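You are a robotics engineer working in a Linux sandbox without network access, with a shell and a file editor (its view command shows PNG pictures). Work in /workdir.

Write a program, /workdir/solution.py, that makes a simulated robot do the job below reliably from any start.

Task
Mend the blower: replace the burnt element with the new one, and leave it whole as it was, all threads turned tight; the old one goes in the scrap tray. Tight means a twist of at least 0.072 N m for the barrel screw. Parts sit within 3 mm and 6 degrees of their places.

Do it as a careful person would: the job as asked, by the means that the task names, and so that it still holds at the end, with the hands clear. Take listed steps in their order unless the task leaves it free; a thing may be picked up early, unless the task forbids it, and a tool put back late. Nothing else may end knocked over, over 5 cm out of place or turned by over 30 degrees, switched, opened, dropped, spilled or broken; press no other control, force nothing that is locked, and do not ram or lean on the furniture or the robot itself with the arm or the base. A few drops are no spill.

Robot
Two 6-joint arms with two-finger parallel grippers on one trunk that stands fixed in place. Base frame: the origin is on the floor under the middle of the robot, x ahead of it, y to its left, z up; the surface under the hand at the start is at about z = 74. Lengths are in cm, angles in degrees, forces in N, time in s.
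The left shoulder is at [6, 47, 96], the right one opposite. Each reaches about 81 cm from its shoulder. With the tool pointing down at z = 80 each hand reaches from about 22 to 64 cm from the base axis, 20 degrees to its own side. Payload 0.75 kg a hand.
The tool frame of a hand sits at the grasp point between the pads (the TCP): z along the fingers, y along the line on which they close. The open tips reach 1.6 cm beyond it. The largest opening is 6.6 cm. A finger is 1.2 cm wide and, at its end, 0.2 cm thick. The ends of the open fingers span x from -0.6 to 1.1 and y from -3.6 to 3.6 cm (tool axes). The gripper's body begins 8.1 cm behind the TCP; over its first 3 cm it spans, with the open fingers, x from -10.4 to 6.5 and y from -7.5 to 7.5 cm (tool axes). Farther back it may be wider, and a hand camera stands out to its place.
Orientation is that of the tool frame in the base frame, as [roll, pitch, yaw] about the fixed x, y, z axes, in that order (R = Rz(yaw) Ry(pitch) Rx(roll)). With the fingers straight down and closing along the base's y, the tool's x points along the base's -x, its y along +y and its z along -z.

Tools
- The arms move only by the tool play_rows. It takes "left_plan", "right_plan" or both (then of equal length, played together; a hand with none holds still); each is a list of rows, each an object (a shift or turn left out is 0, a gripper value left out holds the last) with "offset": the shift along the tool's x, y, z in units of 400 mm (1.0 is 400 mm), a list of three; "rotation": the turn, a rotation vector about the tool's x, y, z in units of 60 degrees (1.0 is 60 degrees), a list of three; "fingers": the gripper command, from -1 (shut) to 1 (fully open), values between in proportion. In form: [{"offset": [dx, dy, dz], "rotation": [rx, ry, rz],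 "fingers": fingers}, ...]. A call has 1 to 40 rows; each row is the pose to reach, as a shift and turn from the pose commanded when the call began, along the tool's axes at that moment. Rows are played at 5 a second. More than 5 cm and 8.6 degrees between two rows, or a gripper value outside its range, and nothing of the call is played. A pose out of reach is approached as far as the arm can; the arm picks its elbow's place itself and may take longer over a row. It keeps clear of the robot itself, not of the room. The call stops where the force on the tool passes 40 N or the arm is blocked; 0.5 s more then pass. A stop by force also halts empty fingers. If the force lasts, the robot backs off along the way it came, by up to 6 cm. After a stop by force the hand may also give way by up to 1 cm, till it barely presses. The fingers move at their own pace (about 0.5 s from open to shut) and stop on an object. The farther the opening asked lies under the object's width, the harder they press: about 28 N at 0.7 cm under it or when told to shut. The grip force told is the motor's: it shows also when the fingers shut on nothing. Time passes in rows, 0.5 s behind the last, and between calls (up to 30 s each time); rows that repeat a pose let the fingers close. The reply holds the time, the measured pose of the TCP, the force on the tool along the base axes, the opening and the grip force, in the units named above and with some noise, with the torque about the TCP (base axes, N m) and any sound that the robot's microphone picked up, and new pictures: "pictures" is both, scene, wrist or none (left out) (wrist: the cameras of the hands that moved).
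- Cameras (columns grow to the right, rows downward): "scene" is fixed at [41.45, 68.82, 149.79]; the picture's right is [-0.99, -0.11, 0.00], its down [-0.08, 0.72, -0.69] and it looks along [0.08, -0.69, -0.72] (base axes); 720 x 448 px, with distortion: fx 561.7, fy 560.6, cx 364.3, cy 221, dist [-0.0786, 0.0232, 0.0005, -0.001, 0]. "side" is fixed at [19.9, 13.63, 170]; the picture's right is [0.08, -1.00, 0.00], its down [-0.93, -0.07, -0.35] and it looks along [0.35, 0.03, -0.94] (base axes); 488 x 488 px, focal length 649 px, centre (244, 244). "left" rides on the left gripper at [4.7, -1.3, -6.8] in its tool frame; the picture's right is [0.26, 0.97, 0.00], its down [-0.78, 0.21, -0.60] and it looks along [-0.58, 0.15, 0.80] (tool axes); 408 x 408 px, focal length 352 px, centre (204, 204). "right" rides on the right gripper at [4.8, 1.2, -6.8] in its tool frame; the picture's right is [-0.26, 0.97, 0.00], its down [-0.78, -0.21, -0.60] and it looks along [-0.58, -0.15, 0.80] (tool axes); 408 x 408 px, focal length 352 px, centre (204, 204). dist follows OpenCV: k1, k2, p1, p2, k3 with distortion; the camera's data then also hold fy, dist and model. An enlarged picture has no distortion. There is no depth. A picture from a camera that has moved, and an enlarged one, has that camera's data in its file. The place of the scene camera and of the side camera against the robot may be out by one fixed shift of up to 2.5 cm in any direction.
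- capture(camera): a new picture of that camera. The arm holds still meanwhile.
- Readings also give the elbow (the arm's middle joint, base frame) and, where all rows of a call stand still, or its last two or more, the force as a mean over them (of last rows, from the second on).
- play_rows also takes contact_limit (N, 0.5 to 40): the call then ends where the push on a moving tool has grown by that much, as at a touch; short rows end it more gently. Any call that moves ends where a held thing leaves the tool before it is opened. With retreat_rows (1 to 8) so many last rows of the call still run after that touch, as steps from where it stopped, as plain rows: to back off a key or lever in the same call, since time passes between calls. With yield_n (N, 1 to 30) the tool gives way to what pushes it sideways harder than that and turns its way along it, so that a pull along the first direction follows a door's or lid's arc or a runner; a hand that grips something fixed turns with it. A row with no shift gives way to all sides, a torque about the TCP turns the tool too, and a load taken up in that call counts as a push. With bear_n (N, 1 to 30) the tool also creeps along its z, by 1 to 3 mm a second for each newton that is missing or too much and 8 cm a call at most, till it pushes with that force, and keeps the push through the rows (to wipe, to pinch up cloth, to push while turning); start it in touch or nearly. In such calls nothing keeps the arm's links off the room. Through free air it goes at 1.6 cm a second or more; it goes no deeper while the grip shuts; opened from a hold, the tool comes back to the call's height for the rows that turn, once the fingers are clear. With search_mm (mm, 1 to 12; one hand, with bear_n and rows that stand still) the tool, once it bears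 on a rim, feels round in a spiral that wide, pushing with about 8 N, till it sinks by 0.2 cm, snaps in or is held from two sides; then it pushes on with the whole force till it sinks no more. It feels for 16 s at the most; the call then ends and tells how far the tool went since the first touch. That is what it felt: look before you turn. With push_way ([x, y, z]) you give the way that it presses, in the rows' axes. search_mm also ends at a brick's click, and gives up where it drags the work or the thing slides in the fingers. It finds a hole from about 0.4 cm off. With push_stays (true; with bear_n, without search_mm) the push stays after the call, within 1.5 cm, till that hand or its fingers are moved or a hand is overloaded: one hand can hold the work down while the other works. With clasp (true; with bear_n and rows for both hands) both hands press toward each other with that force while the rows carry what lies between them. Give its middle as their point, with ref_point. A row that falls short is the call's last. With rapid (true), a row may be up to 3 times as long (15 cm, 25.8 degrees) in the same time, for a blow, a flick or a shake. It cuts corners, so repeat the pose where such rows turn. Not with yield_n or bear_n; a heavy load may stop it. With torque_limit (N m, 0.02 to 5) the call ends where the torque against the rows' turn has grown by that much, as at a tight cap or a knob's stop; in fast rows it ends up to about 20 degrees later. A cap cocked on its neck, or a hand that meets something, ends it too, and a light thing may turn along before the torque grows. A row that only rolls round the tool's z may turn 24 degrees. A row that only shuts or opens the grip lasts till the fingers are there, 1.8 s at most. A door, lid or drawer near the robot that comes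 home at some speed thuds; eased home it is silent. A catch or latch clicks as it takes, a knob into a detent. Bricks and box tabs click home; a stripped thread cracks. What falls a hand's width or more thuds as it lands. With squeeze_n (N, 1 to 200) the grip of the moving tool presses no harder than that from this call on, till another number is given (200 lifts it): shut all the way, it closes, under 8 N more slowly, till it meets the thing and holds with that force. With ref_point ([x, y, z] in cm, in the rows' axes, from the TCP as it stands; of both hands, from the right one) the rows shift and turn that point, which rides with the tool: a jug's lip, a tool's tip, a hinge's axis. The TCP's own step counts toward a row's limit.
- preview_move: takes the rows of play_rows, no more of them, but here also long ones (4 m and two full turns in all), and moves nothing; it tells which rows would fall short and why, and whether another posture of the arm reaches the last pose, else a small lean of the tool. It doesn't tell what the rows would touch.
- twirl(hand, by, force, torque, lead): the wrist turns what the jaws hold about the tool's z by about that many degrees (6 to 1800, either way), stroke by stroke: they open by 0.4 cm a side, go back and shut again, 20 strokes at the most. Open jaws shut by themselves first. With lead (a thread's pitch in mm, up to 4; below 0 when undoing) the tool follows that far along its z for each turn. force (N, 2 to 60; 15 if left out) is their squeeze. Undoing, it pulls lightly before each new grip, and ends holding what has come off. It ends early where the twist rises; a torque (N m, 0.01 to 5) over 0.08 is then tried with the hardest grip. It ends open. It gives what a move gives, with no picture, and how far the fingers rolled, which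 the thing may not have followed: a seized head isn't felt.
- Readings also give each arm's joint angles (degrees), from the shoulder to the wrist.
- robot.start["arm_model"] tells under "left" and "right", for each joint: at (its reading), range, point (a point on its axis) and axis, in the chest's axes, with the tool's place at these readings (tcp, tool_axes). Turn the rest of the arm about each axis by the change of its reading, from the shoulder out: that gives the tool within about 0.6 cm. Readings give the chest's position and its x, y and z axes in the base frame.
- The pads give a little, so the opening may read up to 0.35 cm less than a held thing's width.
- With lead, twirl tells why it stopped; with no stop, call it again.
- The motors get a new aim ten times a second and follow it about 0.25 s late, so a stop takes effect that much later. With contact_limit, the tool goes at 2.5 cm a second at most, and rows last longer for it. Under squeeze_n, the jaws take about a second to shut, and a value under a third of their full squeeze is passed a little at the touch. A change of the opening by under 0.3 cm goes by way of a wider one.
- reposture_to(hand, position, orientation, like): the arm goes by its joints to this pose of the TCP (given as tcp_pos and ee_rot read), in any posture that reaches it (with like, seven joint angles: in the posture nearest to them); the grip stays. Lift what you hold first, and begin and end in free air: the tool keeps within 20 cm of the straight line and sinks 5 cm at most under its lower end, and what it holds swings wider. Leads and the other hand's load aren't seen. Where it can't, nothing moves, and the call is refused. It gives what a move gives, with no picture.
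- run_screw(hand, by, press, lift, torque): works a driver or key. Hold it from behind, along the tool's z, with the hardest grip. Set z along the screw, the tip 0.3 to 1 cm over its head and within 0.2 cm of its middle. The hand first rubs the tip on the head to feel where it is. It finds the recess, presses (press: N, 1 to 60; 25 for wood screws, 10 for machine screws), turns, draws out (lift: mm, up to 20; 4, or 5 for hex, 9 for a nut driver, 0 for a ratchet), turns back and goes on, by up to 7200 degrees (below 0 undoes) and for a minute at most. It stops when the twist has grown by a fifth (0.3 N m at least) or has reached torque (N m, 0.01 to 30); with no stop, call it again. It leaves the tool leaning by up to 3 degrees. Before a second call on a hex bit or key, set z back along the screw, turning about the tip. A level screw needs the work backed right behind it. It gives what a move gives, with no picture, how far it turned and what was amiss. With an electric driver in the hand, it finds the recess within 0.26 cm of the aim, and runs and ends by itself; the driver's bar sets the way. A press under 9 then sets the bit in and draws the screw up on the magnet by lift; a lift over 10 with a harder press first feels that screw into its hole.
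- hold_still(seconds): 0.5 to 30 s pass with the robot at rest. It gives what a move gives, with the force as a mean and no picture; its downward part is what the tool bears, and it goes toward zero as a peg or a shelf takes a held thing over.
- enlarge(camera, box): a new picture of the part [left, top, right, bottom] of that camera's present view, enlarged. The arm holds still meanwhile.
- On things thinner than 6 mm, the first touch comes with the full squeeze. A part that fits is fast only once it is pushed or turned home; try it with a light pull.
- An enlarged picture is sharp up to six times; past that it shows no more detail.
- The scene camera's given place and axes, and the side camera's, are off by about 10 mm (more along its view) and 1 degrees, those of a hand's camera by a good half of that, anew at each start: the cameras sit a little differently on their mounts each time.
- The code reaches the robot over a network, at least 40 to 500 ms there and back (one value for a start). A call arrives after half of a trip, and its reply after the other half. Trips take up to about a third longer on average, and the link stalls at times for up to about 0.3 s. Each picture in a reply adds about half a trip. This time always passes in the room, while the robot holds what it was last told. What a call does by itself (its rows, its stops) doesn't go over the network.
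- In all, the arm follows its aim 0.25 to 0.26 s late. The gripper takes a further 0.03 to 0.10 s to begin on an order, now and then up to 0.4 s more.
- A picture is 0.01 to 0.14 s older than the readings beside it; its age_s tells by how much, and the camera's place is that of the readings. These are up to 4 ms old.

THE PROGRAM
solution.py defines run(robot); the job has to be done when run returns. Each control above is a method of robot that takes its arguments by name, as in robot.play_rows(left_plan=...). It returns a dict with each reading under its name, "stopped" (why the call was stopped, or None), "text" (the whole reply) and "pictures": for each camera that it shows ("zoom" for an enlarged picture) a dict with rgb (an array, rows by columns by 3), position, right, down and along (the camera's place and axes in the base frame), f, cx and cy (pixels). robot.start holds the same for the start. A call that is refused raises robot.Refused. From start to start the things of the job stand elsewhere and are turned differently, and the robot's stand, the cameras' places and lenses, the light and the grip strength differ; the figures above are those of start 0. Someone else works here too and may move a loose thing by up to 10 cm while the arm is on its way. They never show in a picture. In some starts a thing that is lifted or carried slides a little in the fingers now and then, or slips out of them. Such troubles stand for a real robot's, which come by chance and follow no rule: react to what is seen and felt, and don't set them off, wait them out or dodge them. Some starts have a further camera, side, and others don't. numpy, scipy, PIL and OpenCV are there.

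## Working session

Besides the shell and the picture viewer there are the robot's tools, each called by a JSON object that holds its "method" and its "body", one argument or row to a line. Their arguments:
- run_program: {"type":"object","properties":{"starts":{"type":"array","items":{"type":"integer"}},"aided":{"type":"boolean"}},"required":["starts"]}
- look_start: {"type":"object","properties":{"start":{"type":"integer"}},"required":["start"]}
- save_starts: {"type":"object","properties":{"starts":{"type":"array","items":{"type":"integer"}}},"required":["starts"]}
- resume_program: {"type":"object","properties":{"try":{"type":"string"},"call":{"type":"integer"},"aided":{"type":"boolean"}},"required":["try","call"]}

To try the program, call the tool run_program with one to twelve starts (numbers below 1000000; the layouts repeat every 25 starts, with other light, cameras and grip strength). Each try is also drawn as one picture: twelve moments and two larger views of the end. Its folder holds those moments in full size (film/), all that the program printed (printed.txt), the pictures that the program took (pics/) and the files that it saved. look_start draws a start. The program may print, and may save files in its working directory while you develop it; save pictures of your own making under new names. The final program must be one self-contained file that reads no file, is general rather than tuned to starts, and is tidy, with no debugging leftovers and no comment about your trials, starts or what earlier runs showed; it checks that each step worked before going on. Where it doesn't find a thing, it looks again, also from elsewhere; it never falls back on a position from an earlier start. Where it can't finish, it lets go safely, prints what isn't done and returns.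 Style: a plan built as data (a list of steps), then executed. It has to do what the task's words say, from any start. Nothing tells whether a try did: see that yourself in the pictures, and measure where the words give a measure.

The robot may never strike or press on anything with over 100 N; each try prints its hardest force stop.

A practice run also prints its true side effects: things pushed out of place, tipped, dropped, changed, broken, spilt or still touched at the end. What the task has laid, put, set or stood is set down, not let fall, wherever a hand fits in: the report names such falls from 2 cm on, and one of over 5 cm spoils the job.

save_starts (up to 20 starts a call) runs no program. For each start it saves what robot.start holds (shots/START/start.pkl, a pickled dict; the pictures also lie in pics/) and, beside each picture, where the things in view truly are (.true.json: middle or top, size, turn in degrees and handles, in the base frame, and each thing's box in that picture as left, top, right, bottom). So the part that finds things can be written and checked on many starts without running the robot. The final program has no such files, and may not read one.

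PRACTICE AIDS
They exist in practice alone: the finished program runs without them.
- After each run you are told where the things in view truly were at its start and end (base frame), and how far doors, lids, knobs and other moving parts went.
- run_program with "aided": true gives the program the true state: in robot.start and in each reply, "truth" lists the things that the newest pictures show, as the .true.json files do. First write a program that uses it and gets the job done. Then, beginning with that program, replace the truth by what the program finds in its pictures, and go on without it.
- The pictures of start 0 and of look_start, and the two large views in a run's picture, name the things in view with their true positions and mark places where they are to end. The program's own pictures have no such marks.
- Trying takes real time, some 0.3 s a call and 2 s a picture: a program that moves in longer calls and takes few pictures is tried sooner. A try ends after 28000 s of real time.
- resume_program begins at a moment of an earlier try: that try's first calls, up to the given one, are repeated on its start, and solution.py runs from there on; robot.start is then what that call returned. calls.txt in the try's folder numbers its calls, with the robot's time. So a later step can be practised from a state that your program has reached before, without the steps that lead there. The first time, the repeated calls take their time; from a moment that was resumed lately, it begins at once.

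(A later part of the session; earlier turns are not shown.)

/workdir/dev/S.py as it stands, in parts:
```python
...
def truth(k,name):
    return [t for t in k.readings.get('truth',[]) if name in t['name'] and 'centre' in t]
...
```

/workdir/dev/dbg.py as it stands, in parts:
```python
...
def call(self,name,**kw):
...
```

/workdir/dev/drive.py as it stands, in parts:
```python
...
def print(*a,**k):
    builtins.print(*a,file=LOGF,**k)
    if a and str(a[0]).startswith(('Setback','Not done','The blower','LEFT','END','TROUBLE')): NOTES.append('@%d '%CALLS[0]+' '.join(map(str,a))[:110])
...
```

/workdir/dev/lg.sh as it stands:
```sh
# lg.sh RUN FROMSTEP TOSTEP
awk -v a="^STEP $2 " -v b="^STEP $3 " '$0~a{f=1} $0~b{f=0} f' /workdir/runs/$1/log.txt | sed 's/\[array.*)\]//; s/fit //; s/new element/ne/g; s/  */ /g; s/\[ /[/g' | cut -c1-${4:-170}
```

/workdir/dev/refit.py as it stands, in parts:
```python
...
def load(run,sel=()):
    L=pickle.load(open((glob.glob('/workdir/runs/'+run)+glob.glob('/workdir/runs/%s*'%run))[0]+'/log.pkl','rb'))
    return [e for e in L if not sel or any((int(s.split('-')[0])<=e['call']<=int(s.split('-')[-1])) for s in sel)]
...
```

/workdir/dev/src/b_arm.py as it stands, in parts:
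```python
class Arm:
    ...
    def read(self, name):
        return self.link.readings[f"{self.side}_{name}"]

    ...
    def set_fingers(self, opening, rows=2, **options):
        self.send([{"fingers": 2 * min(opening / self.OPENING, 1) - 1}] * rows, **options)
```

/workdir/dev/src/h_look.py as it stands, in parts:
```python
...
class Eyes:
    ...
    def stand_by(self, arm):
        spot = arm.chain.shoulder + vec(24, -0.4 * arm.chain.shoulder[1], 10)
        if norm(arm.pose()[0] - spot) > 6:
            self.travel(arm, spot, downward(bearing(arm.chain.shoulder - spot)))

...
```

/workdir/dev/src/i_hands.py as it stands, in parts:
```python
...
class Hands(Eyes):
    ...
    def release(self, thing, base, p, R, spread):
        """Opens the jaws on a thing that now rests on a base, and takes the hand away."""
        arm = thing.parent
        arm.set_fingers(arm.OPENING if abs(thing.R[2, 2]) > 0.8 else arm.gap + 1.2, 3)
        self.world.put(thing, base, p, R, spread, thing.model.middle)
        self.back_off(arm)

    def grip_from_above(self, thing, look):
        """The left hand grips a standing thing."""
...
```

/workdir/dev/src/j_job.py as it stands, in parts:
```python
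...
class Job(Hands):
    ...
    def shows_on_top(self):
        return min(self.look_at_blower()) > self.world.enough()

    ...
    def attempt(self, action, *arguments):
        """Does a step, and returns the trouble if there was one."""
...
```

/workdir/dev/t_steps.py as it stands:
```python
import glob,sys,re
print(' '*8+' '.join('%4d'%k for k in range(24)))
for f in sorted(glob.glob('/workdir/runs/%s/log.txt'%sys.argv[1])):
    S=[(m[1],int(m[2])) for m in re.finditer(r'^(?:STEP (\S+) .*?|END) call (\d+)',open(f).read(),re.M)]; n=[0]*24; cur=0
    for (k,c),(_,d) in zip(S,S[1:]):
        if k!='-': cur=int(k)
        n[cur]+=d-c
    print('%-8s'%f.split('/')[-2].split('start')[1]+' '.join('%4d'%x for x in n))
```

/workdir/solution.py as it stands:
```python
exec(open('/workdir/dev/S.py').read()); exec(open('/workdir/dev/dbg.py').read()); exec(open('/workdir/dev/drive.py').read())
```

```bash
cd /workdir; sh dev/lg.sh 075_start77 17 18 200 | head -40; sh dev/lg.sh 075_start86 16 17 200 | head -20; grep -h "broken\|crack" runs/*/log.txt runs/*/printed.txt | head
```

```text
STEP 17 put_on barrel call 904 t 1428.7 real 1869
 > 904 pick_standing barrel
 shut 915 left barrel gap [3.23] h 6.11 off [-0.01 0.04 0. ] axis [0. 0. -1.]
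 ! call 918 stopped in row 2 (left hand): the held thing left the tool; the commanded pose is now the 
 at put_on:187 > start_on:120 > steer:115 > travel:45 > sweep:159 > follow:132 > play:39 > play:121 > send:100 call 918
Setback in 'put on barrel': the left arm stopped in row 2 (left hand): the held thing left the tool; the commanded pose is now the measured one
STEP - recover call 918 t 1458.0 real 1901
 > 922 check_blower
STEP 17 put_on barrel call 924 t 1468.3 real 1909
 > 924 locate barrel
 > 924 check_blower
 > 927 seek barrel
 > 931 pick_standing barrel
 shut 942 left barrel gap [3.23] h 6.23 off [-0.01 -0.02 -0. ] axis [0. -0. -1.]
 gauge 949 barrel [0.09 -0.01 9.75] [0.15 -1.3 -0.46] blo100 boa100 sle100 bar99 F [18.3, -10.7, 4.3]
 gauge 954 barrel [0.04 0.01 8.37] [-0.1 -0.04 0.08] blo100 boa95 sle100 bar99 F [-3.5, 1.4, -4.7]
 gauge 959 barrel [0.03 0.01 7.24] [-0.06 0.05 -0.08] blo100 boa94 sle100 bar99 F [-5.5, 2.9, 0.1]
 gauge 963 barrel [-0.01 0.02 6.29] [0.04 0.32 -0.1 ] blo100 boa100 sle100 bar99 F [-2.2, 1.5, 1.3]
 > 963 seat_barrel barrel
 gauge 966 barrel [-0.1 -0.04 1.48] [-0.37 1.96 -0.16] blo99 boa100 sle74 bar97 F [2.9, -1.8, 3.0]
 gauge 972 barrel [-0.01 -0.07 0.06] [-0.09 0.21 -0.13] blo95 boa100 sle97 bar98 F [-5.8, 3.7, 4.8]
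 heads 972 [0.54, 0.86] [([50.6, 15.8, 84.9], 109.0, 0), ([50.6, 22.0, 84.9], -170.0, 0)]
 gauge 976 barrel [-0.02 -0.07 1.51] [-0.65 0.23 -0.56] blo100 boa96 sle92 bar99 F [0.2, 0.8, -6.8]
 gauge 986 barrel [-0.06 0.01 0.08] [0.1 1.1 0.01] blo97 boa100 sle84 bar99 F [-1.2, 1.6, 9.1]
 heads 986 [0.89, 0.22] [([50.9, 15.7, 85.0], 105.0, 28), ([50.7, 22.0, 84.9], -168.0, 0)]
 gauge 990 barrel [-0.01 -0.02 1.5 ] [-0.53 0.42 -0.59] blo100 boa95 sle96 bar99 F [3.8, -3.3, -6.4]
 gauge 997 barrel [-0.03 0.02 0.07] [0.13 0.73 -0.72] blo96 boa100 sle100 bar99 F [-4.8, 3.2, 10.7]
 heads 997 [0.73, 0.72] [([50.7, 15.8, 84.9], 118.0, 0), ([50.7, 22.0, 84.9], -161.0, 0)]
 = 999 blower err[0.3 0.39 -0.06] tilt 0.3/0 yaw 0/-90.0; barrel err[0.32 0.36 -0.03] tilt 0.3/0 yaw -0/90.0
STEP 16 put_on sleeve call 1129 t 1626.8 real 2157
 > 1129 pick_standing sleeve
 shut 1141 left sleeve gap [2.73] h 4.14 off [-0.01 0.01 -0. ] axis [-0. -0. -1.]
 > 1143 park sleeve
 > 1151 pick_standing sleeve
 shut 1162 left sleeve gap [2.73] h 4.20 off [-0.03 -0.02 0. ] axis [-0. 0. -1.]
 gauge 1168 sleeve [0.04 -0.13 8.48] [-0.33 0.5 -0.09] blo100 boa94 new76 sle64 F [2.1, -1.7, 4.6]
 gauge 1172 sleeve [0.06 0.07 6.68] [-0.02 -0.09 0.26] blo100 boa100 new83 sle69 F [-3.1, 4.6, -2.7]
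 gauge 1175 sleeve [0.03 -0.06 5.65] [-0.03 -0.28 0.1 ] blo100 boa100 new83 sle72 F [2.4, -1.8, 3.6]
 gauge 1181 sleeve [0.01 0.03 4.89] [0.29 0.32 -0.13] blo100 boa100 new73 sle82 F [2.1, -1.8, 3.2]
 gauge 1184 sleeve [-0.1 -0.03 1.3 ] [0.39 1.52 0.35] blo93 boa0 new100 sle79 F [0.9, -0.5, 3.9]
 gauge 1190 sleeve [0.04 -0.02 0.01] [0.57 -0.06 -0.44] blo96 boa0 new0 sle79 F [0.1, -1.2, 9.4]
 = 1192 blower err[0.07 -0.08 0.04] tilt 0.2/0 yaw -0/-90.0; sleeve err[0.07 0.02 0.01] tilt 0.4/0 yaw -0/-95.0
```

```bash
cd /workdir; grep -n "squeeze" runs/0{07,08,13,15,16,35,36,44,45,46,47}_start0/solution.py | cut -c1-230; for r in 035 036 044 045 046 047; do echo == $r; head -c 900 runs/${r}_start0/printed.txt; done; ls shots/0 shots/0/* | head -20; python3 - <<'EOF'
import json,glob
for f in glob.glob('/workdir/shots/0/*.true.json')+glob.glob('/workdir/shots/0/pics/*.true.json'):
    d=json.load(open(f)); d=d if isinstance(d,list) else d.get('things',d)
    for t in d: print({k:v for k,v in t.items() if k in('name','size','centre')})
    break
EOF
```

```text
runs/007_start0/solution.py:9:    b.move(h,fingers=-1,hold=5,squeeze_n=20,pictures='wrist'); b.show(h); extra(b)
runs/008_start0/solution.py:13:    b.move(h,fingers=-1,hold=5,squeeze_n=20,pictures='wrist'); b.show(h); extra(b)
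runs/013_start0/solution.py:11:    R.fingers(-1,5,squeeze_n=30,pictures='both'); b.show('right'); brief(b,['driver'])
runs/015_start0/solution.py:10:    R.fingers(-1,5,squeeze_n=200,pictures='wrist'); b.show('right'); brief(b,['driver'])
runs/016_start0/solution.py:13:    L.fingers(-1,5,squeeze_n=200,pictures='both'); b.show('left'); drv(b)
runs/035_start0/solution.py:12:    R.set_fingers(0,5,squeeze_n=200,pictures='wrist'); show(R); drv(k)
runs/036_start0/solution.py:9:    L.set_fingers(0,5,squeeze_n=200,pictures='both'); show(L); drv(k)
runs/044_start0/solution.py:13:    R.set_fingers(0,5,squeeze_n=200,pictures='both'); show(R); drv(k)
runs/045_start0/solution.py:7:    L.set_fingers(0,6,squeeze_n=15,pictures='wrist'); show(L); tr(k,*N)
runs/046_start0/solution.py:16:    L.set_fingers(0,8,squeeze_n=4,pictures='wrist'); show(L); tr(k,*N); print(L.read('grasp_force'))
runs/047_start0/solution.py:15:    L.set_fingers(0,8,squeeze_n=25,pictures='wrist'); show(L); tr(k,*N); print(truth(k,'burnt'))
== 035
 t 70.8 [33.94, 0.44, 76.48] [-179.9, 0.3, 90.1] F [-6.1, -11.1, 3.7] M [0.26, -0.04, -0.03] gap 2.24 
   drv [34.1, 0.0, 76.4] [[34.1, -5.6, 76.4]] 4 [74.7, 78.2]
   drv [33.5, 8.4, 91.6] [[33.7, 8.7, 97.3]] 87 [81.3, 101.9]
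   drv [33.5, 8.4, 91.8] [[33.7, 8.6, 97.5]] 88 [81.5, 102.1]
 t 92.2 [34.18, 9.52, 94.59] [-177.0, -2.1, 63.2] F [2.0, -4.1, 6.6] M [0.19, 0.1, 0.0] gap 6.55 
   drv [33.5, 8.4, 91.8] [[33.7, 8.6, 97.4]] 88 [81.5, 102.1]
== 036
 t 94.2 [34.17, 9.48, 94.44] [-177.0, -2.0, 63.1] F [3.1, -5.6, 7.3] M [0.21, 0.24, 0.02] gap 2.47 
   drv [33.5, 8.3, 91.6] [[33.7, 8.5, 97.3]] 88 [81.4, 101.9]
   drv [33.5, 8.5, 91.5] [[33.7, 8.6, 97.1]] 88 [81.2, 101.8]
 t 111.7 [45.39, 27.24, 99.77] [179.7, -0.1, 179.9] F [3.6, -2.1, 3.1] M [0.11, 0.25, -0.02] gap 2.47 
   drv [46.0, 26.9, 97.0] [[45.5, 26.9, 102.7]] 85 [86.7, 107.3]
   drv [45.6, 27.5, 97.4] [[45.4, 27.3, 103.0]] 88 [87.1, 107.7]
   drv [46.2, 26.9, 97.2] [[45.6, 27.0, 102.8]] 85 [86.9, 107.5]
   drv [45.5, 26.2, 97.2] [[45.3, 26.7, 102.8]] 86 [86.9, 107.6]
== 044
 t 491.9 [33.46, 8.08, 91.86] [104.0, 89.8, 167.5] F [-4.2, -6.6, 2.7] M [0.32, -0.12, -0.07] gap 2.21 
   drv [33.5, 8.5, 91.5] [[33.6, 8.5, 97.1]] 89 [81.2, 101.7]
   drv [33.8, 0.0, 76.4] [[33.8, -5.6, 76.4]] 0 [74.9, 78.0]
== 045
(array([-1.88,  0.69, -0.88]), array([ 0.03, -0.  , -1.  ]))
 t 526.6 [45.69, 24.38, 90.79] [178.2, -3.5, -179.8] F [7.1, -3.6, -0.4] M [0.13, 0.23, -0.01] gap 3.22 
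     barr [45.5, 24.0, 88.2] y-90.0 t0; scre [45.5, 27.1, 84.9] y-79.0 t0; scre [45.5, 20.9, 84.9] y-72.0 t0; diff [45.5, 24.0, 90.4] y-90.0 t0; blow [49.3, 24.0, 79.8] y-90.0 t0  
[45.27 23.98 90.66] [0.5, -0.7, -4.1]     barr [45.5, 24.0, 88.3] y-90.0 t0; scre [45.5, 27.1, 84.9] y-79.0 t0; scre [45.5, 20.9, 84.9] y-72.0 t0; diff [45.5, 24.0, 90.4] y-90.0 t0; blow [49.3, 24.0, 79.8] y-90.0 t0  
[45.21 24.01 91.22] [1.4, -2.0, -7.1]     barr [45.5, 24.1, 88.8] y-90.0 t0; scre [45.5, 27.1, 85.1] y-79.0 t0; scre [45.5, 20.9, 85.1] y-72.0 t0; diff [45.5, 24.0, 90.4] y-89.0 t0; blow [49.3, 24.0, 79.8] y-90.0 t0  
[45.23 23.98 91.84] [1.0, -1.2, -6.3]     barr [45.5, 24.0, 89.5] y-90.0 t0; scre [45.6, 27.0, 85.7] y-79.0 t0; scre == 046
[44.06 42.   83.14] [1.8, 0.1, 3.8]     barr [43.8, 41.7, 80.9] y-90.0 t1; scre [43.8, 44.7, 77.1] y-79.0 t1; scre [43.8, 38.5, 77.1] y-72.0 t1  
[44.01 42.03 82.32] [0.8, 0.0, 2.6]     barr [43.8, 41.7, 80.0] y-90.0 t1; scre [43.7, 44.7, 76.3] y-79.0 t1; scre [43.7, 38.5, 76.3] y-72.0 t1  
[44.04 42.03 81.98] [0.5, -0.7, 3.3]     barr [43.8, 41.7, 79.7] y-90.0 t1; scre [43.7, 44.7, 75.9] y-79.0 t1; scre [43.8, 38.5, 76.0] y-72.0 t1  
[44.09 42.01 81.49] [1.5, -0.1, 2.7]     barr [43.8, 41.7, 79.2] y-90.0 t1; scre [43.7, 44.7, 75.7] y-79.0 t0; scre [43.8, 38.5, 75.7] y-72.0 t0  
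[43.95 42.04 81.18] [1.7, 0.2, 3.5]     barr [43.7, 41.7, 78.9] y-90.0 t1; scre [43.7, 44.7, 75.7] y-79.0 t0; scre [43.5, 38.6, 75.7] y-74.0 t25  
[43.98 41.97 80.93] [1.2, -0.7, 4.7]     barr [43.7, 41.7, 78.7] y-90.0 t1; scre [43.7, 44.7, 75.7] y-79.0 t0; scre [43.5, 38.8, 75.6] y-69.0 t43  
     barr [43.7, 41== 047
[52.01 35.97 80.06] [2.7, -0.5, 3.9]     diff [52.1, 35.8, 82.1] y-91.0 t1; slee [52.0, 35.8, 78.9] y-89.0 t1  
[52.04 35.97 79.52] [1.0, 0.6, 3.3]     diff [52.1, 35.8, 81.6] y-91.0 t1; slee [52.0, 35.8, 78.4] y-89.0 t1  
[52.07 35.97 79.03] [2.2, -0.2, 3.4]     diff [52.2, 35.8, 81.1] y-91.0 t1; slee [52.0, 35.8, 77.9] y-89.0 t1  
[51.95 35.92 78.71] [-5.1, 1.6, 2.8]     diff [52.0, 35.7, 81.0] y-91.0 t0; slee [51.9, 35.8, 77.8] y-89.0 t0  
     diff [51.9, 35.8, 80.9] y-90.0 t0; slee [51.9, 35.8, 77.8] y-89.0 t0  
     diff [51.9, 35.8, 80.9] y-90.0 t0; slee [51.9, 35.8, 77.8] y-89.0 t0  
 t 584.7 [45.83, 24.36, 88.31] [178.4, -3.2, 179.6] F [-2.5, 2.0, 3.3] M [-0.08, 0.17, -0.02] gap 2.16 
     elem [45.5, 24.0, 86.6] y-90.0 t0; blow [49.3, 24.0, 79.8] y-90.0 t0  
[{'name': 'burnt element', 'centre': [45.5, 24.0, 86.6], 'size': [2.3, 2.3, 6.1], 'yaw': -90.0, 'tilt': 0, 'foot_top_z': shots/0/start.pkl

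shots/0:
pics
start.pkl

shots/0/pics:
000_left.json
000_left.png
000_left.true.json
000_right.json
000_right.png
000_right.true.json
000_scene.json
000_scene.png
000_scene.true.json
000_side.json
000_side.png
000_side.true.json
{'name': 'steel barrel', 'centre': [45.5, 24.0, 88.1], 'size': [7.3, 3.3, 7.5]}
{'name': 'heat guard', 'centre': [45.5, 24.0, 87.3], 'size': [8.2, 8.2, 5.8]}
{'name': 'new element', 'centre': [54.9, 2.4, 76.1], 'size': [2.3, 2.3, 6.1]}
{'name': 'nozzle', 'centre': [45.5, 24.0, 93.5], 'size': [3.3, 3.3, 4.4]}
{'name': 'scrap tray', 'size': [11.0, 8.0]}
{'name': 'cross screwdriver', 'centre': [34.0, 0.0, 76.4], 'size': [20.4, 3.4, 3.1]}
{'name': 'hand blower', 'centre': [49.2, 24.0, 79.8], 'size': [14.0, 20.5, 9.9]}
{'name': 'blower kit board', 'centre': [44.0, 24.0, 74.9], 'size': [84.0, 34.0, 1.9]}
{'name': 'scrap tray', 'centre': [51.0, -6.0, 76.3], 'size': [12.0, 9.0, 2.8]}
```

```bash
cd /workdir; ls pics | head -80 | tr '\n' ' '; echo; grep -l "leaflet\|enlarge" runs/00*_start0/solution.py | head; ls runs/00[1-6]_start0/pics | head -60 | tr '\n' ' '
```

```text
a.png b.png scenes.png sides.png 
runs/003_start0/solution.py
runs/005_start0/solution.py
runs/007_start0/solution.py
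runs/003_start0/pics: 000_left.json 000_left.png 000_right.json 000_right.png 000_scene.json 000_scene.png 000_side.json 000_side.png 001_zoom.json 001_zoom.png 002_zoom.json 002_zoom.png 003_zoom.json 003_zoom.png 004_zoom.json 004_zoom.png 005_zoom.json 005_zoom.png 006_zoom.json 006_zoom.png 007_zoom.json 007_zoom.png 008_zoom.json 008_zoom.png 009_zoom.json 009_zoom.png 010_zoom.json 010_zoom.png 011_zoom.json 011_zoom.png 012_zoom.json 012_zoom.png  runs/005_start0/pics: 000_left.json 000_left.png 000_right.json 000_right.png 000_scene.json 000_scene.png 000_side.json 000_side.png 001_left.json 001_left.png 027_left.json 027_left.png 028_left.json 028_left.png 030_left.json 030_left.png 031_left.json 031_left.png 040_left.json 040_left.png 041_zoom.json 041_zoom.png 042_scene.json 042_scene.png  
```

```bash
cd /workdir; python3 - <<'EOF'
from PIL import Image
import glob
fs=sorted(glob.glob('runs/003_start0/pics/*zoom.png'))
ims=[Image.open(f).convert('RGB') for f in fs]
print([i.size for i in ims])
W=Image.new('RGB',(1600,1200))
for k,i in enumerate(ims):
    i.thumbnail((400,400)); W.paste(i,(400*(k%4),400*(k//4)))
W.save('pics/a.png')
EOF
```

```text
[(488, 488), (488, 488), (488, 488), (720, 450), (720, 450), (720, 450), (720, 450), (720, 450), (488, 488), (488, 488), (488, 488), (408, 408)]
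```

View /workdir/pics/a.png

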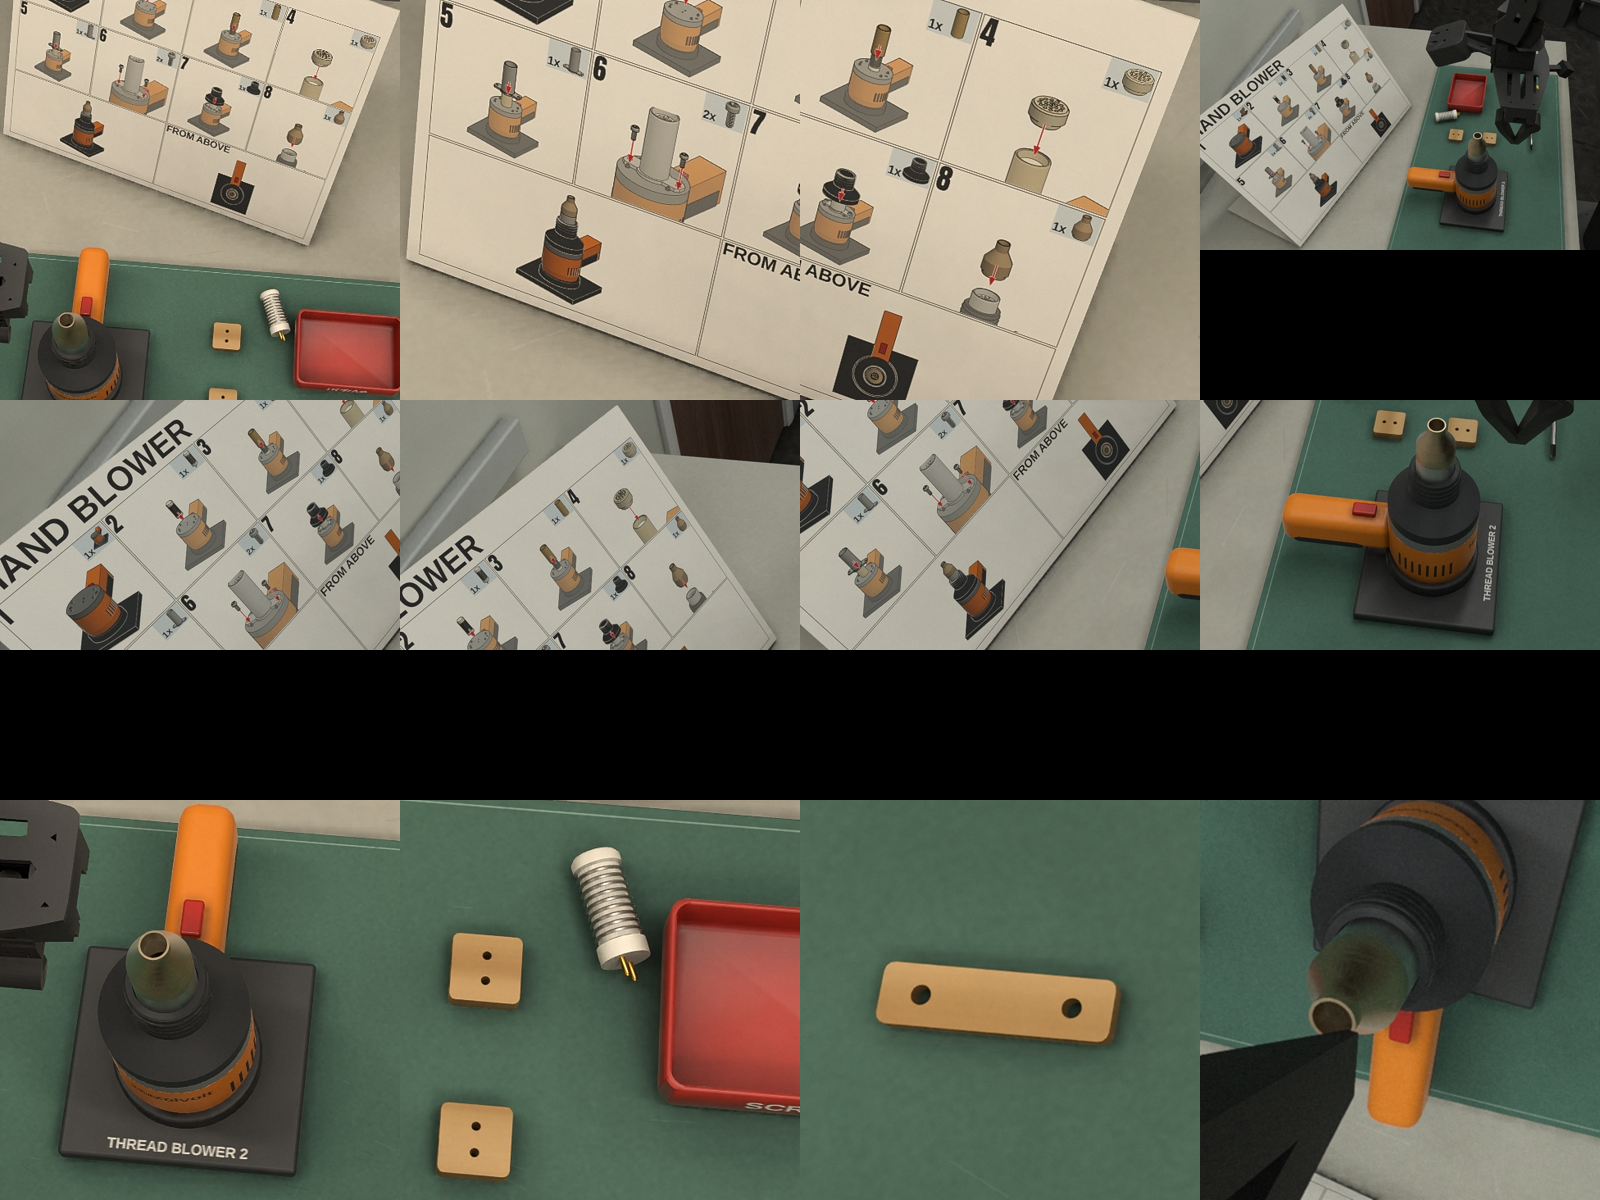

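```bash
cd /workdir; cat > dev/x_sq.py <<'EOF'
def experiment(job):
    w=job.world; L=job.left; s=w['sleeve']; job.stand_by(job.right)
    job.grip_from_above(s,lambda _:job.shows_on_top())
    for n in (4,8,12,16,20,200):
        L.set_fingers(4,3); L.set_fingers(0,8,squeeze_n=n); job.link.call('capture',camera='left')
        builtins.print(n,L.gap,L.read('grasp_force'),job.link.sounds[-2:],[(t['name'],t['centre']) for t in truth(job.link,'sleeve')+truth(job.link,'diffuser')])
    HOLDS['sleeve']=HOLDS['sleeve']._replace(squeeze=200)
    job.release(s,job.blower,ORIGIN,UPRIGHT,SEATED)
    builtins.print(job.attempt('take_off','sleeve'))
    builtins.print(job.attempt('put_on','sleeve'))
EOF
echo '{"verb":1,"cap":4000,"exp":"x_sq.py","state":"081_start171/c833.pkl"}' > dev/cfg.json; ls runs/081_start171/c83*
```

```text
runs/081_start171/c833.pkl
```

{"method": "resume_program", "body": {
  "try": "081_start171",
  "call": 833,
  "aided": true
}}

```text
start 171: the program ran to its end; ended at 1160 s after 101 calls; force stops 0; side effects: none; picture: runs/082_start171/film.png
truly, at the start (base frame, cm): ceramic diffuser middle [40.5, 19.0, 90.4], turned -90.0 degrees; steel barrel middle [40.5, 19.0, 88.1], turned -90.0 degrees; heat guard middle [40.5, 19.0, 87.3], turned -90.0 degrees; new element middle [33.7, 29.0, 76.0], turned 153.0 degrees; nozzle middle [40.5, 19.0, 93.5], turned -90.0 degrees; scrap tray top [46.0, -11.0, 75.3], turned -90.0 degrees; cross screwdriver middle [29.0, -5.0, 76.4], turned 90.0 degrees; hand blower middle [44.3, 19.0, 79.8], turned -90.0 degrees; scrap tray middle [46.0, -11.0, 76.3], turned -90.0 degrees; blower kit board middle [39.0, 19.0, 74.9], turned -90.0 degrees; blower leaflet middle [68.6,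 12.4, 87.3], turned -88.0 degrees
truly, at the end (base frame, cm): mica sleeve middle [40.7, 18.8, 87.3], turned -88.0 degrees; ceramic diffuser middle [40.7, 18.8, 90.4], turned -89.0 degrees; steel barrel middle [29.1, 36.0, 79.3], turned 179.0 degrees; heat guard middle [50.7, 49.2, 77.8], turned -89.0 degrees; new element middle [33.9, 28.9, 76.1], turned 153.0 degrees; nozzle middle [40.4, 55.1, 77.1], turned -90.0 degrees; scrap tray top [46.1, -11.1, 75.3], turned -90.0 degrees; hand blower middle [44.4, 18.8, 79.8], turned -90.0 degrees; blower kit board middle [39.1, 18.9, 74.9], turned -90.0 degrees; blower leaflet middle [68.6, 12.4, 87.3], turned -88.0 degrees; cross screwdriver middle [29.3, -5.0, 76.4], turned 89.0 degrees; scrap tray middle [46.1, -11.1, 76.3], turned -90.0 degrees
4 2.73 4.7 [] [('mica sleeve', [40.7, 18.9, 87.4]), ('ceramic diffuser', [40.6, 18.9, 90.5])]
8 2.71 7.4 [] [('mica sleeve', [40.7, 18.8, 87.3]), ('ceramic diffuser', [40.8, 18.8, 90.5])]
12 2.69 12.2 [] [('mica sleeve', [40.7, 18.8, 87.3]), ('ceramic diffuser', [40.8, 18.8, 90.5])]
16 2.69 14.7 [] [('mica sleeve', [40.7, 18.8, 87.3]), ('ceramic diffuser', [40.7, 18.8, 90.5])]
20 2.67 19.1 [] [('mica sleeve', [40.7, 18.8, 87.3]), ('ceramic diffuser', [40.8, 18.8, 90.5])]
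200 2.67 25.0 [] [('mica sleeve', [40.7, 18.8, 87.3]), ('ceramic diffuser', [40.8, 18.8, 90.5])]
None
None
@934 END call 934 real 1523 wall 00:03:22 cpu 19 cwd /workdir/runs/082_start171 MB 213 {'play_rows': [65.0, 156.0,
```

```bash
cd /workdir; sed 's/  */ /g' runs/082_start171/log.txt | cut -c1-170
```

```text
wall 00:00:00
resumed /workdir/runs/081_start171/c833.pkl
 shut 843 left sleeve gap [2.73] h 4.13 off [ 0.04 -0. -0. ] axis [-0. -0. -1.]
STEP 13 take_off sleeve call 862 t 1087.2 real 1384
 > 862 pull_off sleeve
 shut 874 left sleeve gap [2.67] h 4.15 off [-0.06 0.02 0. ] axis [-0. -0. -1.]
 gauge 878 sleeve [ 0.06 -0.09 0.03] [ 0.02 -0.04 0.17] fit blo92 boa100 bur0 sle83 F [0.2, -0.1, -6.7]
 gauge 881 sleeve [ 0.04 -0.04 0.47] [0.15 0.12 0.35] fit blo93 boa100 bur0 sle85 F [1.2, -0.7, -6.3]
 > 883 park sleeve
 = 892 blower err[-0.34 0.06 0.09] tilt 0.0/0 yaw 0/-90.0; sleeve err[-0.03 -0.29 -0.02] tilt 0.1/0 yaw 1/-90.0
STEP - put_on sleeve call 892 t 1117.7 real 1439
 > 892 pick_standing sleeve
 shut 903 left sleeve gap [2.65] h 4.21 off [-0. 0.03 -0. ] axis [ 0. -0. -1.]
 gauge 909 sleeve [0.08 0.01 8.35] [-0.25 -0.19 -0.2 ] fit blo100 boa94 bur93 sle71 F [1.8, -1.1, 3.3]
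 gauge 912 sleeve [0.01 0.07 6.79] [0.04 0.28 0.38] fit blo100 boa100 bur93 sle72 F [1.4, -1.3, 4.1]
 gauge 919 sleeve [-0. -0.07 5.55] [-0.22 0.04 -0.08] fit blo100 boa100 bur96 sle77 F [3.7, -3.5, -1.5]
 gauge 923 sleeve [0.05 0.02 4.97] [ 0.04 -0.21 -0.04] fit blo98 boa100 bur92 sle81 F [1.3, -1.8, 4.2]
 gauge 926 sleeve [ 0.02 -0.02 1.42] [-0.02 -0.15 -0.02] fit blo95 boa0 bur100 sle78 F [1.3, -1.1, 4.5]
 gauge 932 sleeve [ 0.1 -0.07 -0.01] [0.14 0.07 0.03] fit blo95 boa0 bur0 sle77 F [1.9, -0.6, 12.6]
 = 934 blower err[-0.3 0.01 0.08] tilt 0.0/0 yaw 0/-90.0; sleeve err[-0.32 -0.02 0.04] tilt 0.2/0 yaw 0/-88.0
END call 934 real 1523 wall 00:03:22 cpu 19 cwd /workdir/runs/082_start171 MB 213 {'play_rows': [65.0, 156.0, 116.0], 'capture': [36.0, 29.0, 0.0]}
```

```bash
cd /workdir; python3 dev/t_steps.py '081_*'; sh dev/lg.sh 081_start171 9 11 150 | head -70
```

```text
           0    1    2    3    4    5    6    7    8    9   10   11   12   13   14   15   16   17   18   19   20   21   22   23
150        9   10    4   18    4    4    5   25   25  175  168   37   26   26   52  117   35   40  152  109   34   36   32    2
152        9   10    2   18    4    4    5   27   32  190  154   38   28   29   60  116   47   51  159  259   39   41   38    2
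155        9   10    2   17    4    4    4   28   28  172  158   36   27   27   52  123   42   43  214  131   33   40   36    3
157        9   10    2   17    4    4    4   27   30  279  141   35   30   26   59   69   41   68  713    0    0    0    0    0
160        9   10    2   18    4    4    5   30   29  164  141   30   29   25   54  105   38   47  148  113   37   41   33    2
162        9   10    4   17    4    4    5   28   28  197  141   39   28   29   55   69   52   42  155  116   36   51   33    2
163        9   10    2   18    4    4    5   37   29  190  268   35   29   30   56  100   56   54  243  134   37   55   40    3
166        9   10    2   17    4    4    4   28   28  206  146   41   29   30   55   68   43   43  189  126   41   43   39    2
169        9   10    2   17    4    4    5   25   29  176  124   35   30   24   61  108   42   39  151  120   36   41   37    2
171        9   10    4   17    4    4   13   26   31  255  397   35   28  229    0    0    0    0    0    0    0    0    0    0
172        9   10    4   18    4    5    4   30   27  178  181   39   27   29   59  110   45   38  152  121   41   37   38    2
173        9   10    2   18    4    4    4   32   29  177  132   37   28   28   55  111   43   44  281  233   35   49   33    2
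STEP 9 undo 0 call 118 t 182.8 real 229
 > 118 pick_lying driver
 grip right [10.9 1. 0. 0. 4. 1.6] depth 1.20 lean 3 leeway 0.50 at [-11.52 -24.02 1.33] -90 cpu 1.4
 shut 129 right driver gap [2.58] h 10.86 off [-0. 0.01 0.44] axis [-1. 0. -0.]
 > 131 hand_over driver
 shut 148 left driver gap [2.27] h 12.87 off [-0.12 -0.02 0. ] axis [-0. 0. -1.]
 sight 158 [-0.04 -0.02 12.99] d [-0.02 -0.01 0.05] roll -100 gap 2.27 [0.89, 0.95]
TOUCH [0.14 0.02 -0.06] tip [-0.04 -0.02 12.94] d [0. -0. -0.05]
at [0.14 -0.07 0.76] blo95 boa0 bar100 [84.4]
at [0.13 -0. 0.77] blo95 boa0 bar100 [84.4]
at [0.11 -0.07 0.75] blo95 boa0 bar100 [84.4]
 stroke 191 n 23 0 -1 False M -0.08 q7 135 pre [0.03 0.11 0.57] sat [-0.06 -0.01 0.59] tip [-0.04 -0.03 12.92] d [-0. -0.01 -0. ] at [-0.04 -0.01 0.59
 stroke 199 n 6 0 -1 False M -0.03 q7 135 pre [0.12 0.11 0.61] sat [0. 0.02 0.64] tip [-0.02 -0.03 12.92] d [0.02 0. -0. ] at [0. 0. 0.64] blo99 boa0 
 stroke 208 n 6 0 -1 False M -0.07 q7 134 pre [0.18 0.09 0.64] sat [0.06 0. 0.68] tip [-0.02 -0. 12.91] d [-0. 0.02 0. ] at [0.04 0.01 0.68] blo99 boa
at [0.37 -0.12 0.84] blo94 boa0 bar100 [84.6]
at [0.36 -0.1 1.14] blo94 boa0 bar100 [84.6]
at [0.3 -0.09 1.11] blo94 boa0 bar100 [84.6]
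 stroke 230 n 20 0 -1 False M -0.06 q7 135 pre [0.62 -0.53 0.61] at [0.53 -0.63 0.62] blo95 boa0 bar95 [84.6]
 sight 237 [-0.35 -0.16 13.12] d [-0.33 -0.16 0.21] roll -99 gap 2.25 [0.86, 0.98]
TOUCH [0.2 -0.28 -0.06] tip [-0.35 -0.16 13.06] d [0. -0. -0.05]
at [0.35 -0.06 0.98] blo93 boa0 bar100 [84.6]
 stroke 261 n 14 0 -1 False M 0.0 q7 135 pre [0.32 0.38 0.65] at [0.21 0.3 0.68] blo96 boa0 bar97 [84.6]
 sight 268 [-0.34 -0.03 13.23] d [0.01 0.14 0.18] roll -100 gap 2.23 [0.94, 0.97]
TOUCH [0.14 -0.13 -0.03] tip [-0.34 -0.03 13.21] d [0. -0. -0.03]
at [0.34 -0.06 0.95] blo93 boa0 bar100 [84.6]
 stroke 292 n 14 0 -1 False M -0.05 q7 135 pre [0.1 0.28 0.69] sat [0.02 0.2 0.72] tip [-0.19 -0.02 13.2 ] d [0.15 0.01 0. ] at [0.04 0.05 0.73] blo98
 stroke 302 n 8 0 -1 False M -0.02 q7 135 pre [0.08 0.16 0.77] sat [-0.02 0.06 0.79] tip [-0.13 -0.02 13.19] d [0.05 -0. 0. ] at [-0.01 0.01 0.79] blo
at [0.17 -0.11 1.08] blo91 boa0 bar99 [84.7]
at [0.2 -0.13 1.06] blo91 boa0 bar99 [84.7]
 stroke 322 n 17 0 -1 False M 0.02 q7 135 pre [0.09 0.17 0.8 ] sat [0.01 0.11 0.83] tip [-0.05 -0.01 13.19] d [0.08 0.01 0. ] at [0.02 0.02 0.83] blo9
 stroke 333 n 8 0 -1 False M -0.06 q7 135 pre [0.14 0.08 0.85] sat [0.05 0.01 0.88] tip [-0.04 0.01 13.19] d [-0. 0.02 0. ] at [0.03 0.01 0.88] blo99 
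 stroke 344 n 8 0 -1 False M -0.03 q7 135 pre [0.03 -0. 0.85] sat [-0.05 -0.07 0.87] tip [-0.09 -0.01 13.19] d [-0.05 -0.02 0. ] at [-0.03 -0.02 0.87]
at [0.31 -0.01 1.16] blo91 boa0 bar99 [84.9]
 stroke 358 n 11 0 -1 False M 0.02 q7 135 pre [0.01 -0.01 0.85] sat [-0.09 -0.07 0.87] tip [-0.13 -0.05 13.19] d [-0.04 -0.04 0. ] at [-0.06 -0.02 0.8
 stroke 370 n 9 0 -1 False M -0.02 q7 135 pre [0.18 0.09 0.98] sat [0.11 0.02 1.03] tip [-0.13 -0.01 13.19] d [-0. 0.04 0. ] at [0.07 0.01 1.03] blo98
STEP 10 undo 1 call 373 t 502.3 real 738
 sight 376 [-0.13 0.05 13.25] d [-0.01 0.05 0.06] roll -101 gap 2.23 [0.91, 0.95]
TOUCH [0.07 -0.07 -0.02] tip [-0.13 0.05 13.22] d [0. -0. -0.02]
at [0.21 -0.2 0.71] blo91 boa0 bar98 [84.9, 84.4]
at [0.11 -0.24 0.58] blo91 boa0 bar98 [84.9, 84.4]
at [0.13 -0.18 0.61] blo91 boa0 bar98 [84.9, 84.4]
 stroke 413 n 27 1 -1 False M -0.03 q7 133 pre [0.05 0.11 0.5 ] sat [-0.04 0.07 0.49] tip [-0.07 0.04 13.21] d [0.06 -0.01 -0. ] at [-0.03 0.02 0.49] 
at [0.38 -0.03 0.83] blo93 boa0 bar98 [84.9, 84.4]
 stroke 426 n 11 1 -1 False M -0.01 q7 135 pre [-0.11 -0.72 0.03] at [-0.18 -0.83 -0. ] blo96 boa0 bar87 [84.9, 84.4]
 sight 432 [0.14 -0.03 13.23] d [0.21 -0.07 0.01] roll -100 gap 2.23 [0.93, 0.98]
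TOUCH [0.16 -0.16 -0.07] tip [0.14 -0.03 13.16] d [0. -0. -0.07]
at [0.3 -0.12 0.81] blo98 boa0 bar89 [84.9, 84.4]
at [0.17 -0.19 0.67] blo98 boa0 bar89 [84.9, 84.4]
at [0.2 -0.21 0.65] blo98 boa0 bar89 [84.9, 84.4]
 stroke 471 n 26 1 -1 False M -0.04 q7 134 pre [0.13 -0.21 0.61] sat [0.03 -0.22 0.61] tip [-0.03 -0.02 13.16] d [-0.17 0. 0. ] at [0.01 -0.05 0.6 ] b
 stroke 482 n 8 1 -1 False M -0.04 q7 135 pre [0.07 -0.15 0.66] sat [-0.02 -0.2 0.65] tip [-0.18 -0.03 13.17] d [-0.16 -0.01 0. ] at [-0.02 -0.04 0.65
 stroke 492 n 7 1 -1 False M -0.05 q7 134 pre [0.18 0.07 0.68] sat [0.11 0.02 0.66] tip [-0.17 0.01 13.17] d [0.01 0.04 0. ] at [0.07 0.01 0.66] blo93
at [0.26 -0.19 0.94] blo92 boa0 bar89 [84.9, 84.6]
at [0.19 0.02 0.9 ] blo92 boa0 bar89 [84.9, 84.6]
at [0.21 0.04 0.92] blo92 boa0 bar89 [84.9, 84.6]
 stroke 523 n 28 1 -1 False M -0.05 q7 135 pre [0.46 -0.04 0.66] at [0.35 -0.08 0.68] blo93 boa0 bar85 [84.9, 84.7]
 sight 530 [-0.31 -0.05 13.15] d [-0.14 -0.06 -0.02] roll -100 gap 2.23 [0.92, 0.98]
TOUCH [0.12 -0.12 -0.11] tip [-0.3 -0.05 13.04] d [0. -0. -0.11]
at [0.24 -0.16 0.77] blo95 boa0 bar89 [84.9, 84.7]
at [0.16 -0.08 0.77] blo95 boa0 bar89 [84.9, 84.7]
at [0.3 -0.11 0.75] blo95 boa0 bar89 [84.9, 84.7]
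 stroke 565 n 23 1 -1 False M -0.04 q7 134 pre [0.29 0.36 0.73] at [0.19 0.31 0.72] blo91 boa0 bar85 [84.9, 84.7]
 sight 572 [-0.1 0.14 13.04] d [0.2 0.19 0.01] roll -101 gap 2.27 [0.92, 0.98]
TOUCH [0.02 0.03 -0.09] tip [-0.1 0.14 12.95] d [0. -0. -0.09]
at [0.26 -0.19 1.11] blo97 boa0 bar89 [84.9, 84.7]
at [0.32 -0.24 1.1 ] blo97 boa0 bar89 [84.9, 84.7]
at [0.15 -0.08 1.09] blo97 boa0 bar89 [84.9, 84.7]
 stroke 610 n 27 1 -1 False M -0.04 q7 134 pre [0.01 -0.06 0.86] sat [-0.07 -0.07 0.85] tip [-0.15 0.13 12.95] d [-0.05 -0.01 0. ] at [-0.06 -0.02 0.8
at [0.38 -0.09 1.31] blo95 boa0 bar89 [84.9, 84.8]
at [0.19 -0.04 1.33] blo95 boa0 bar89 [84.9, 84.8]
```

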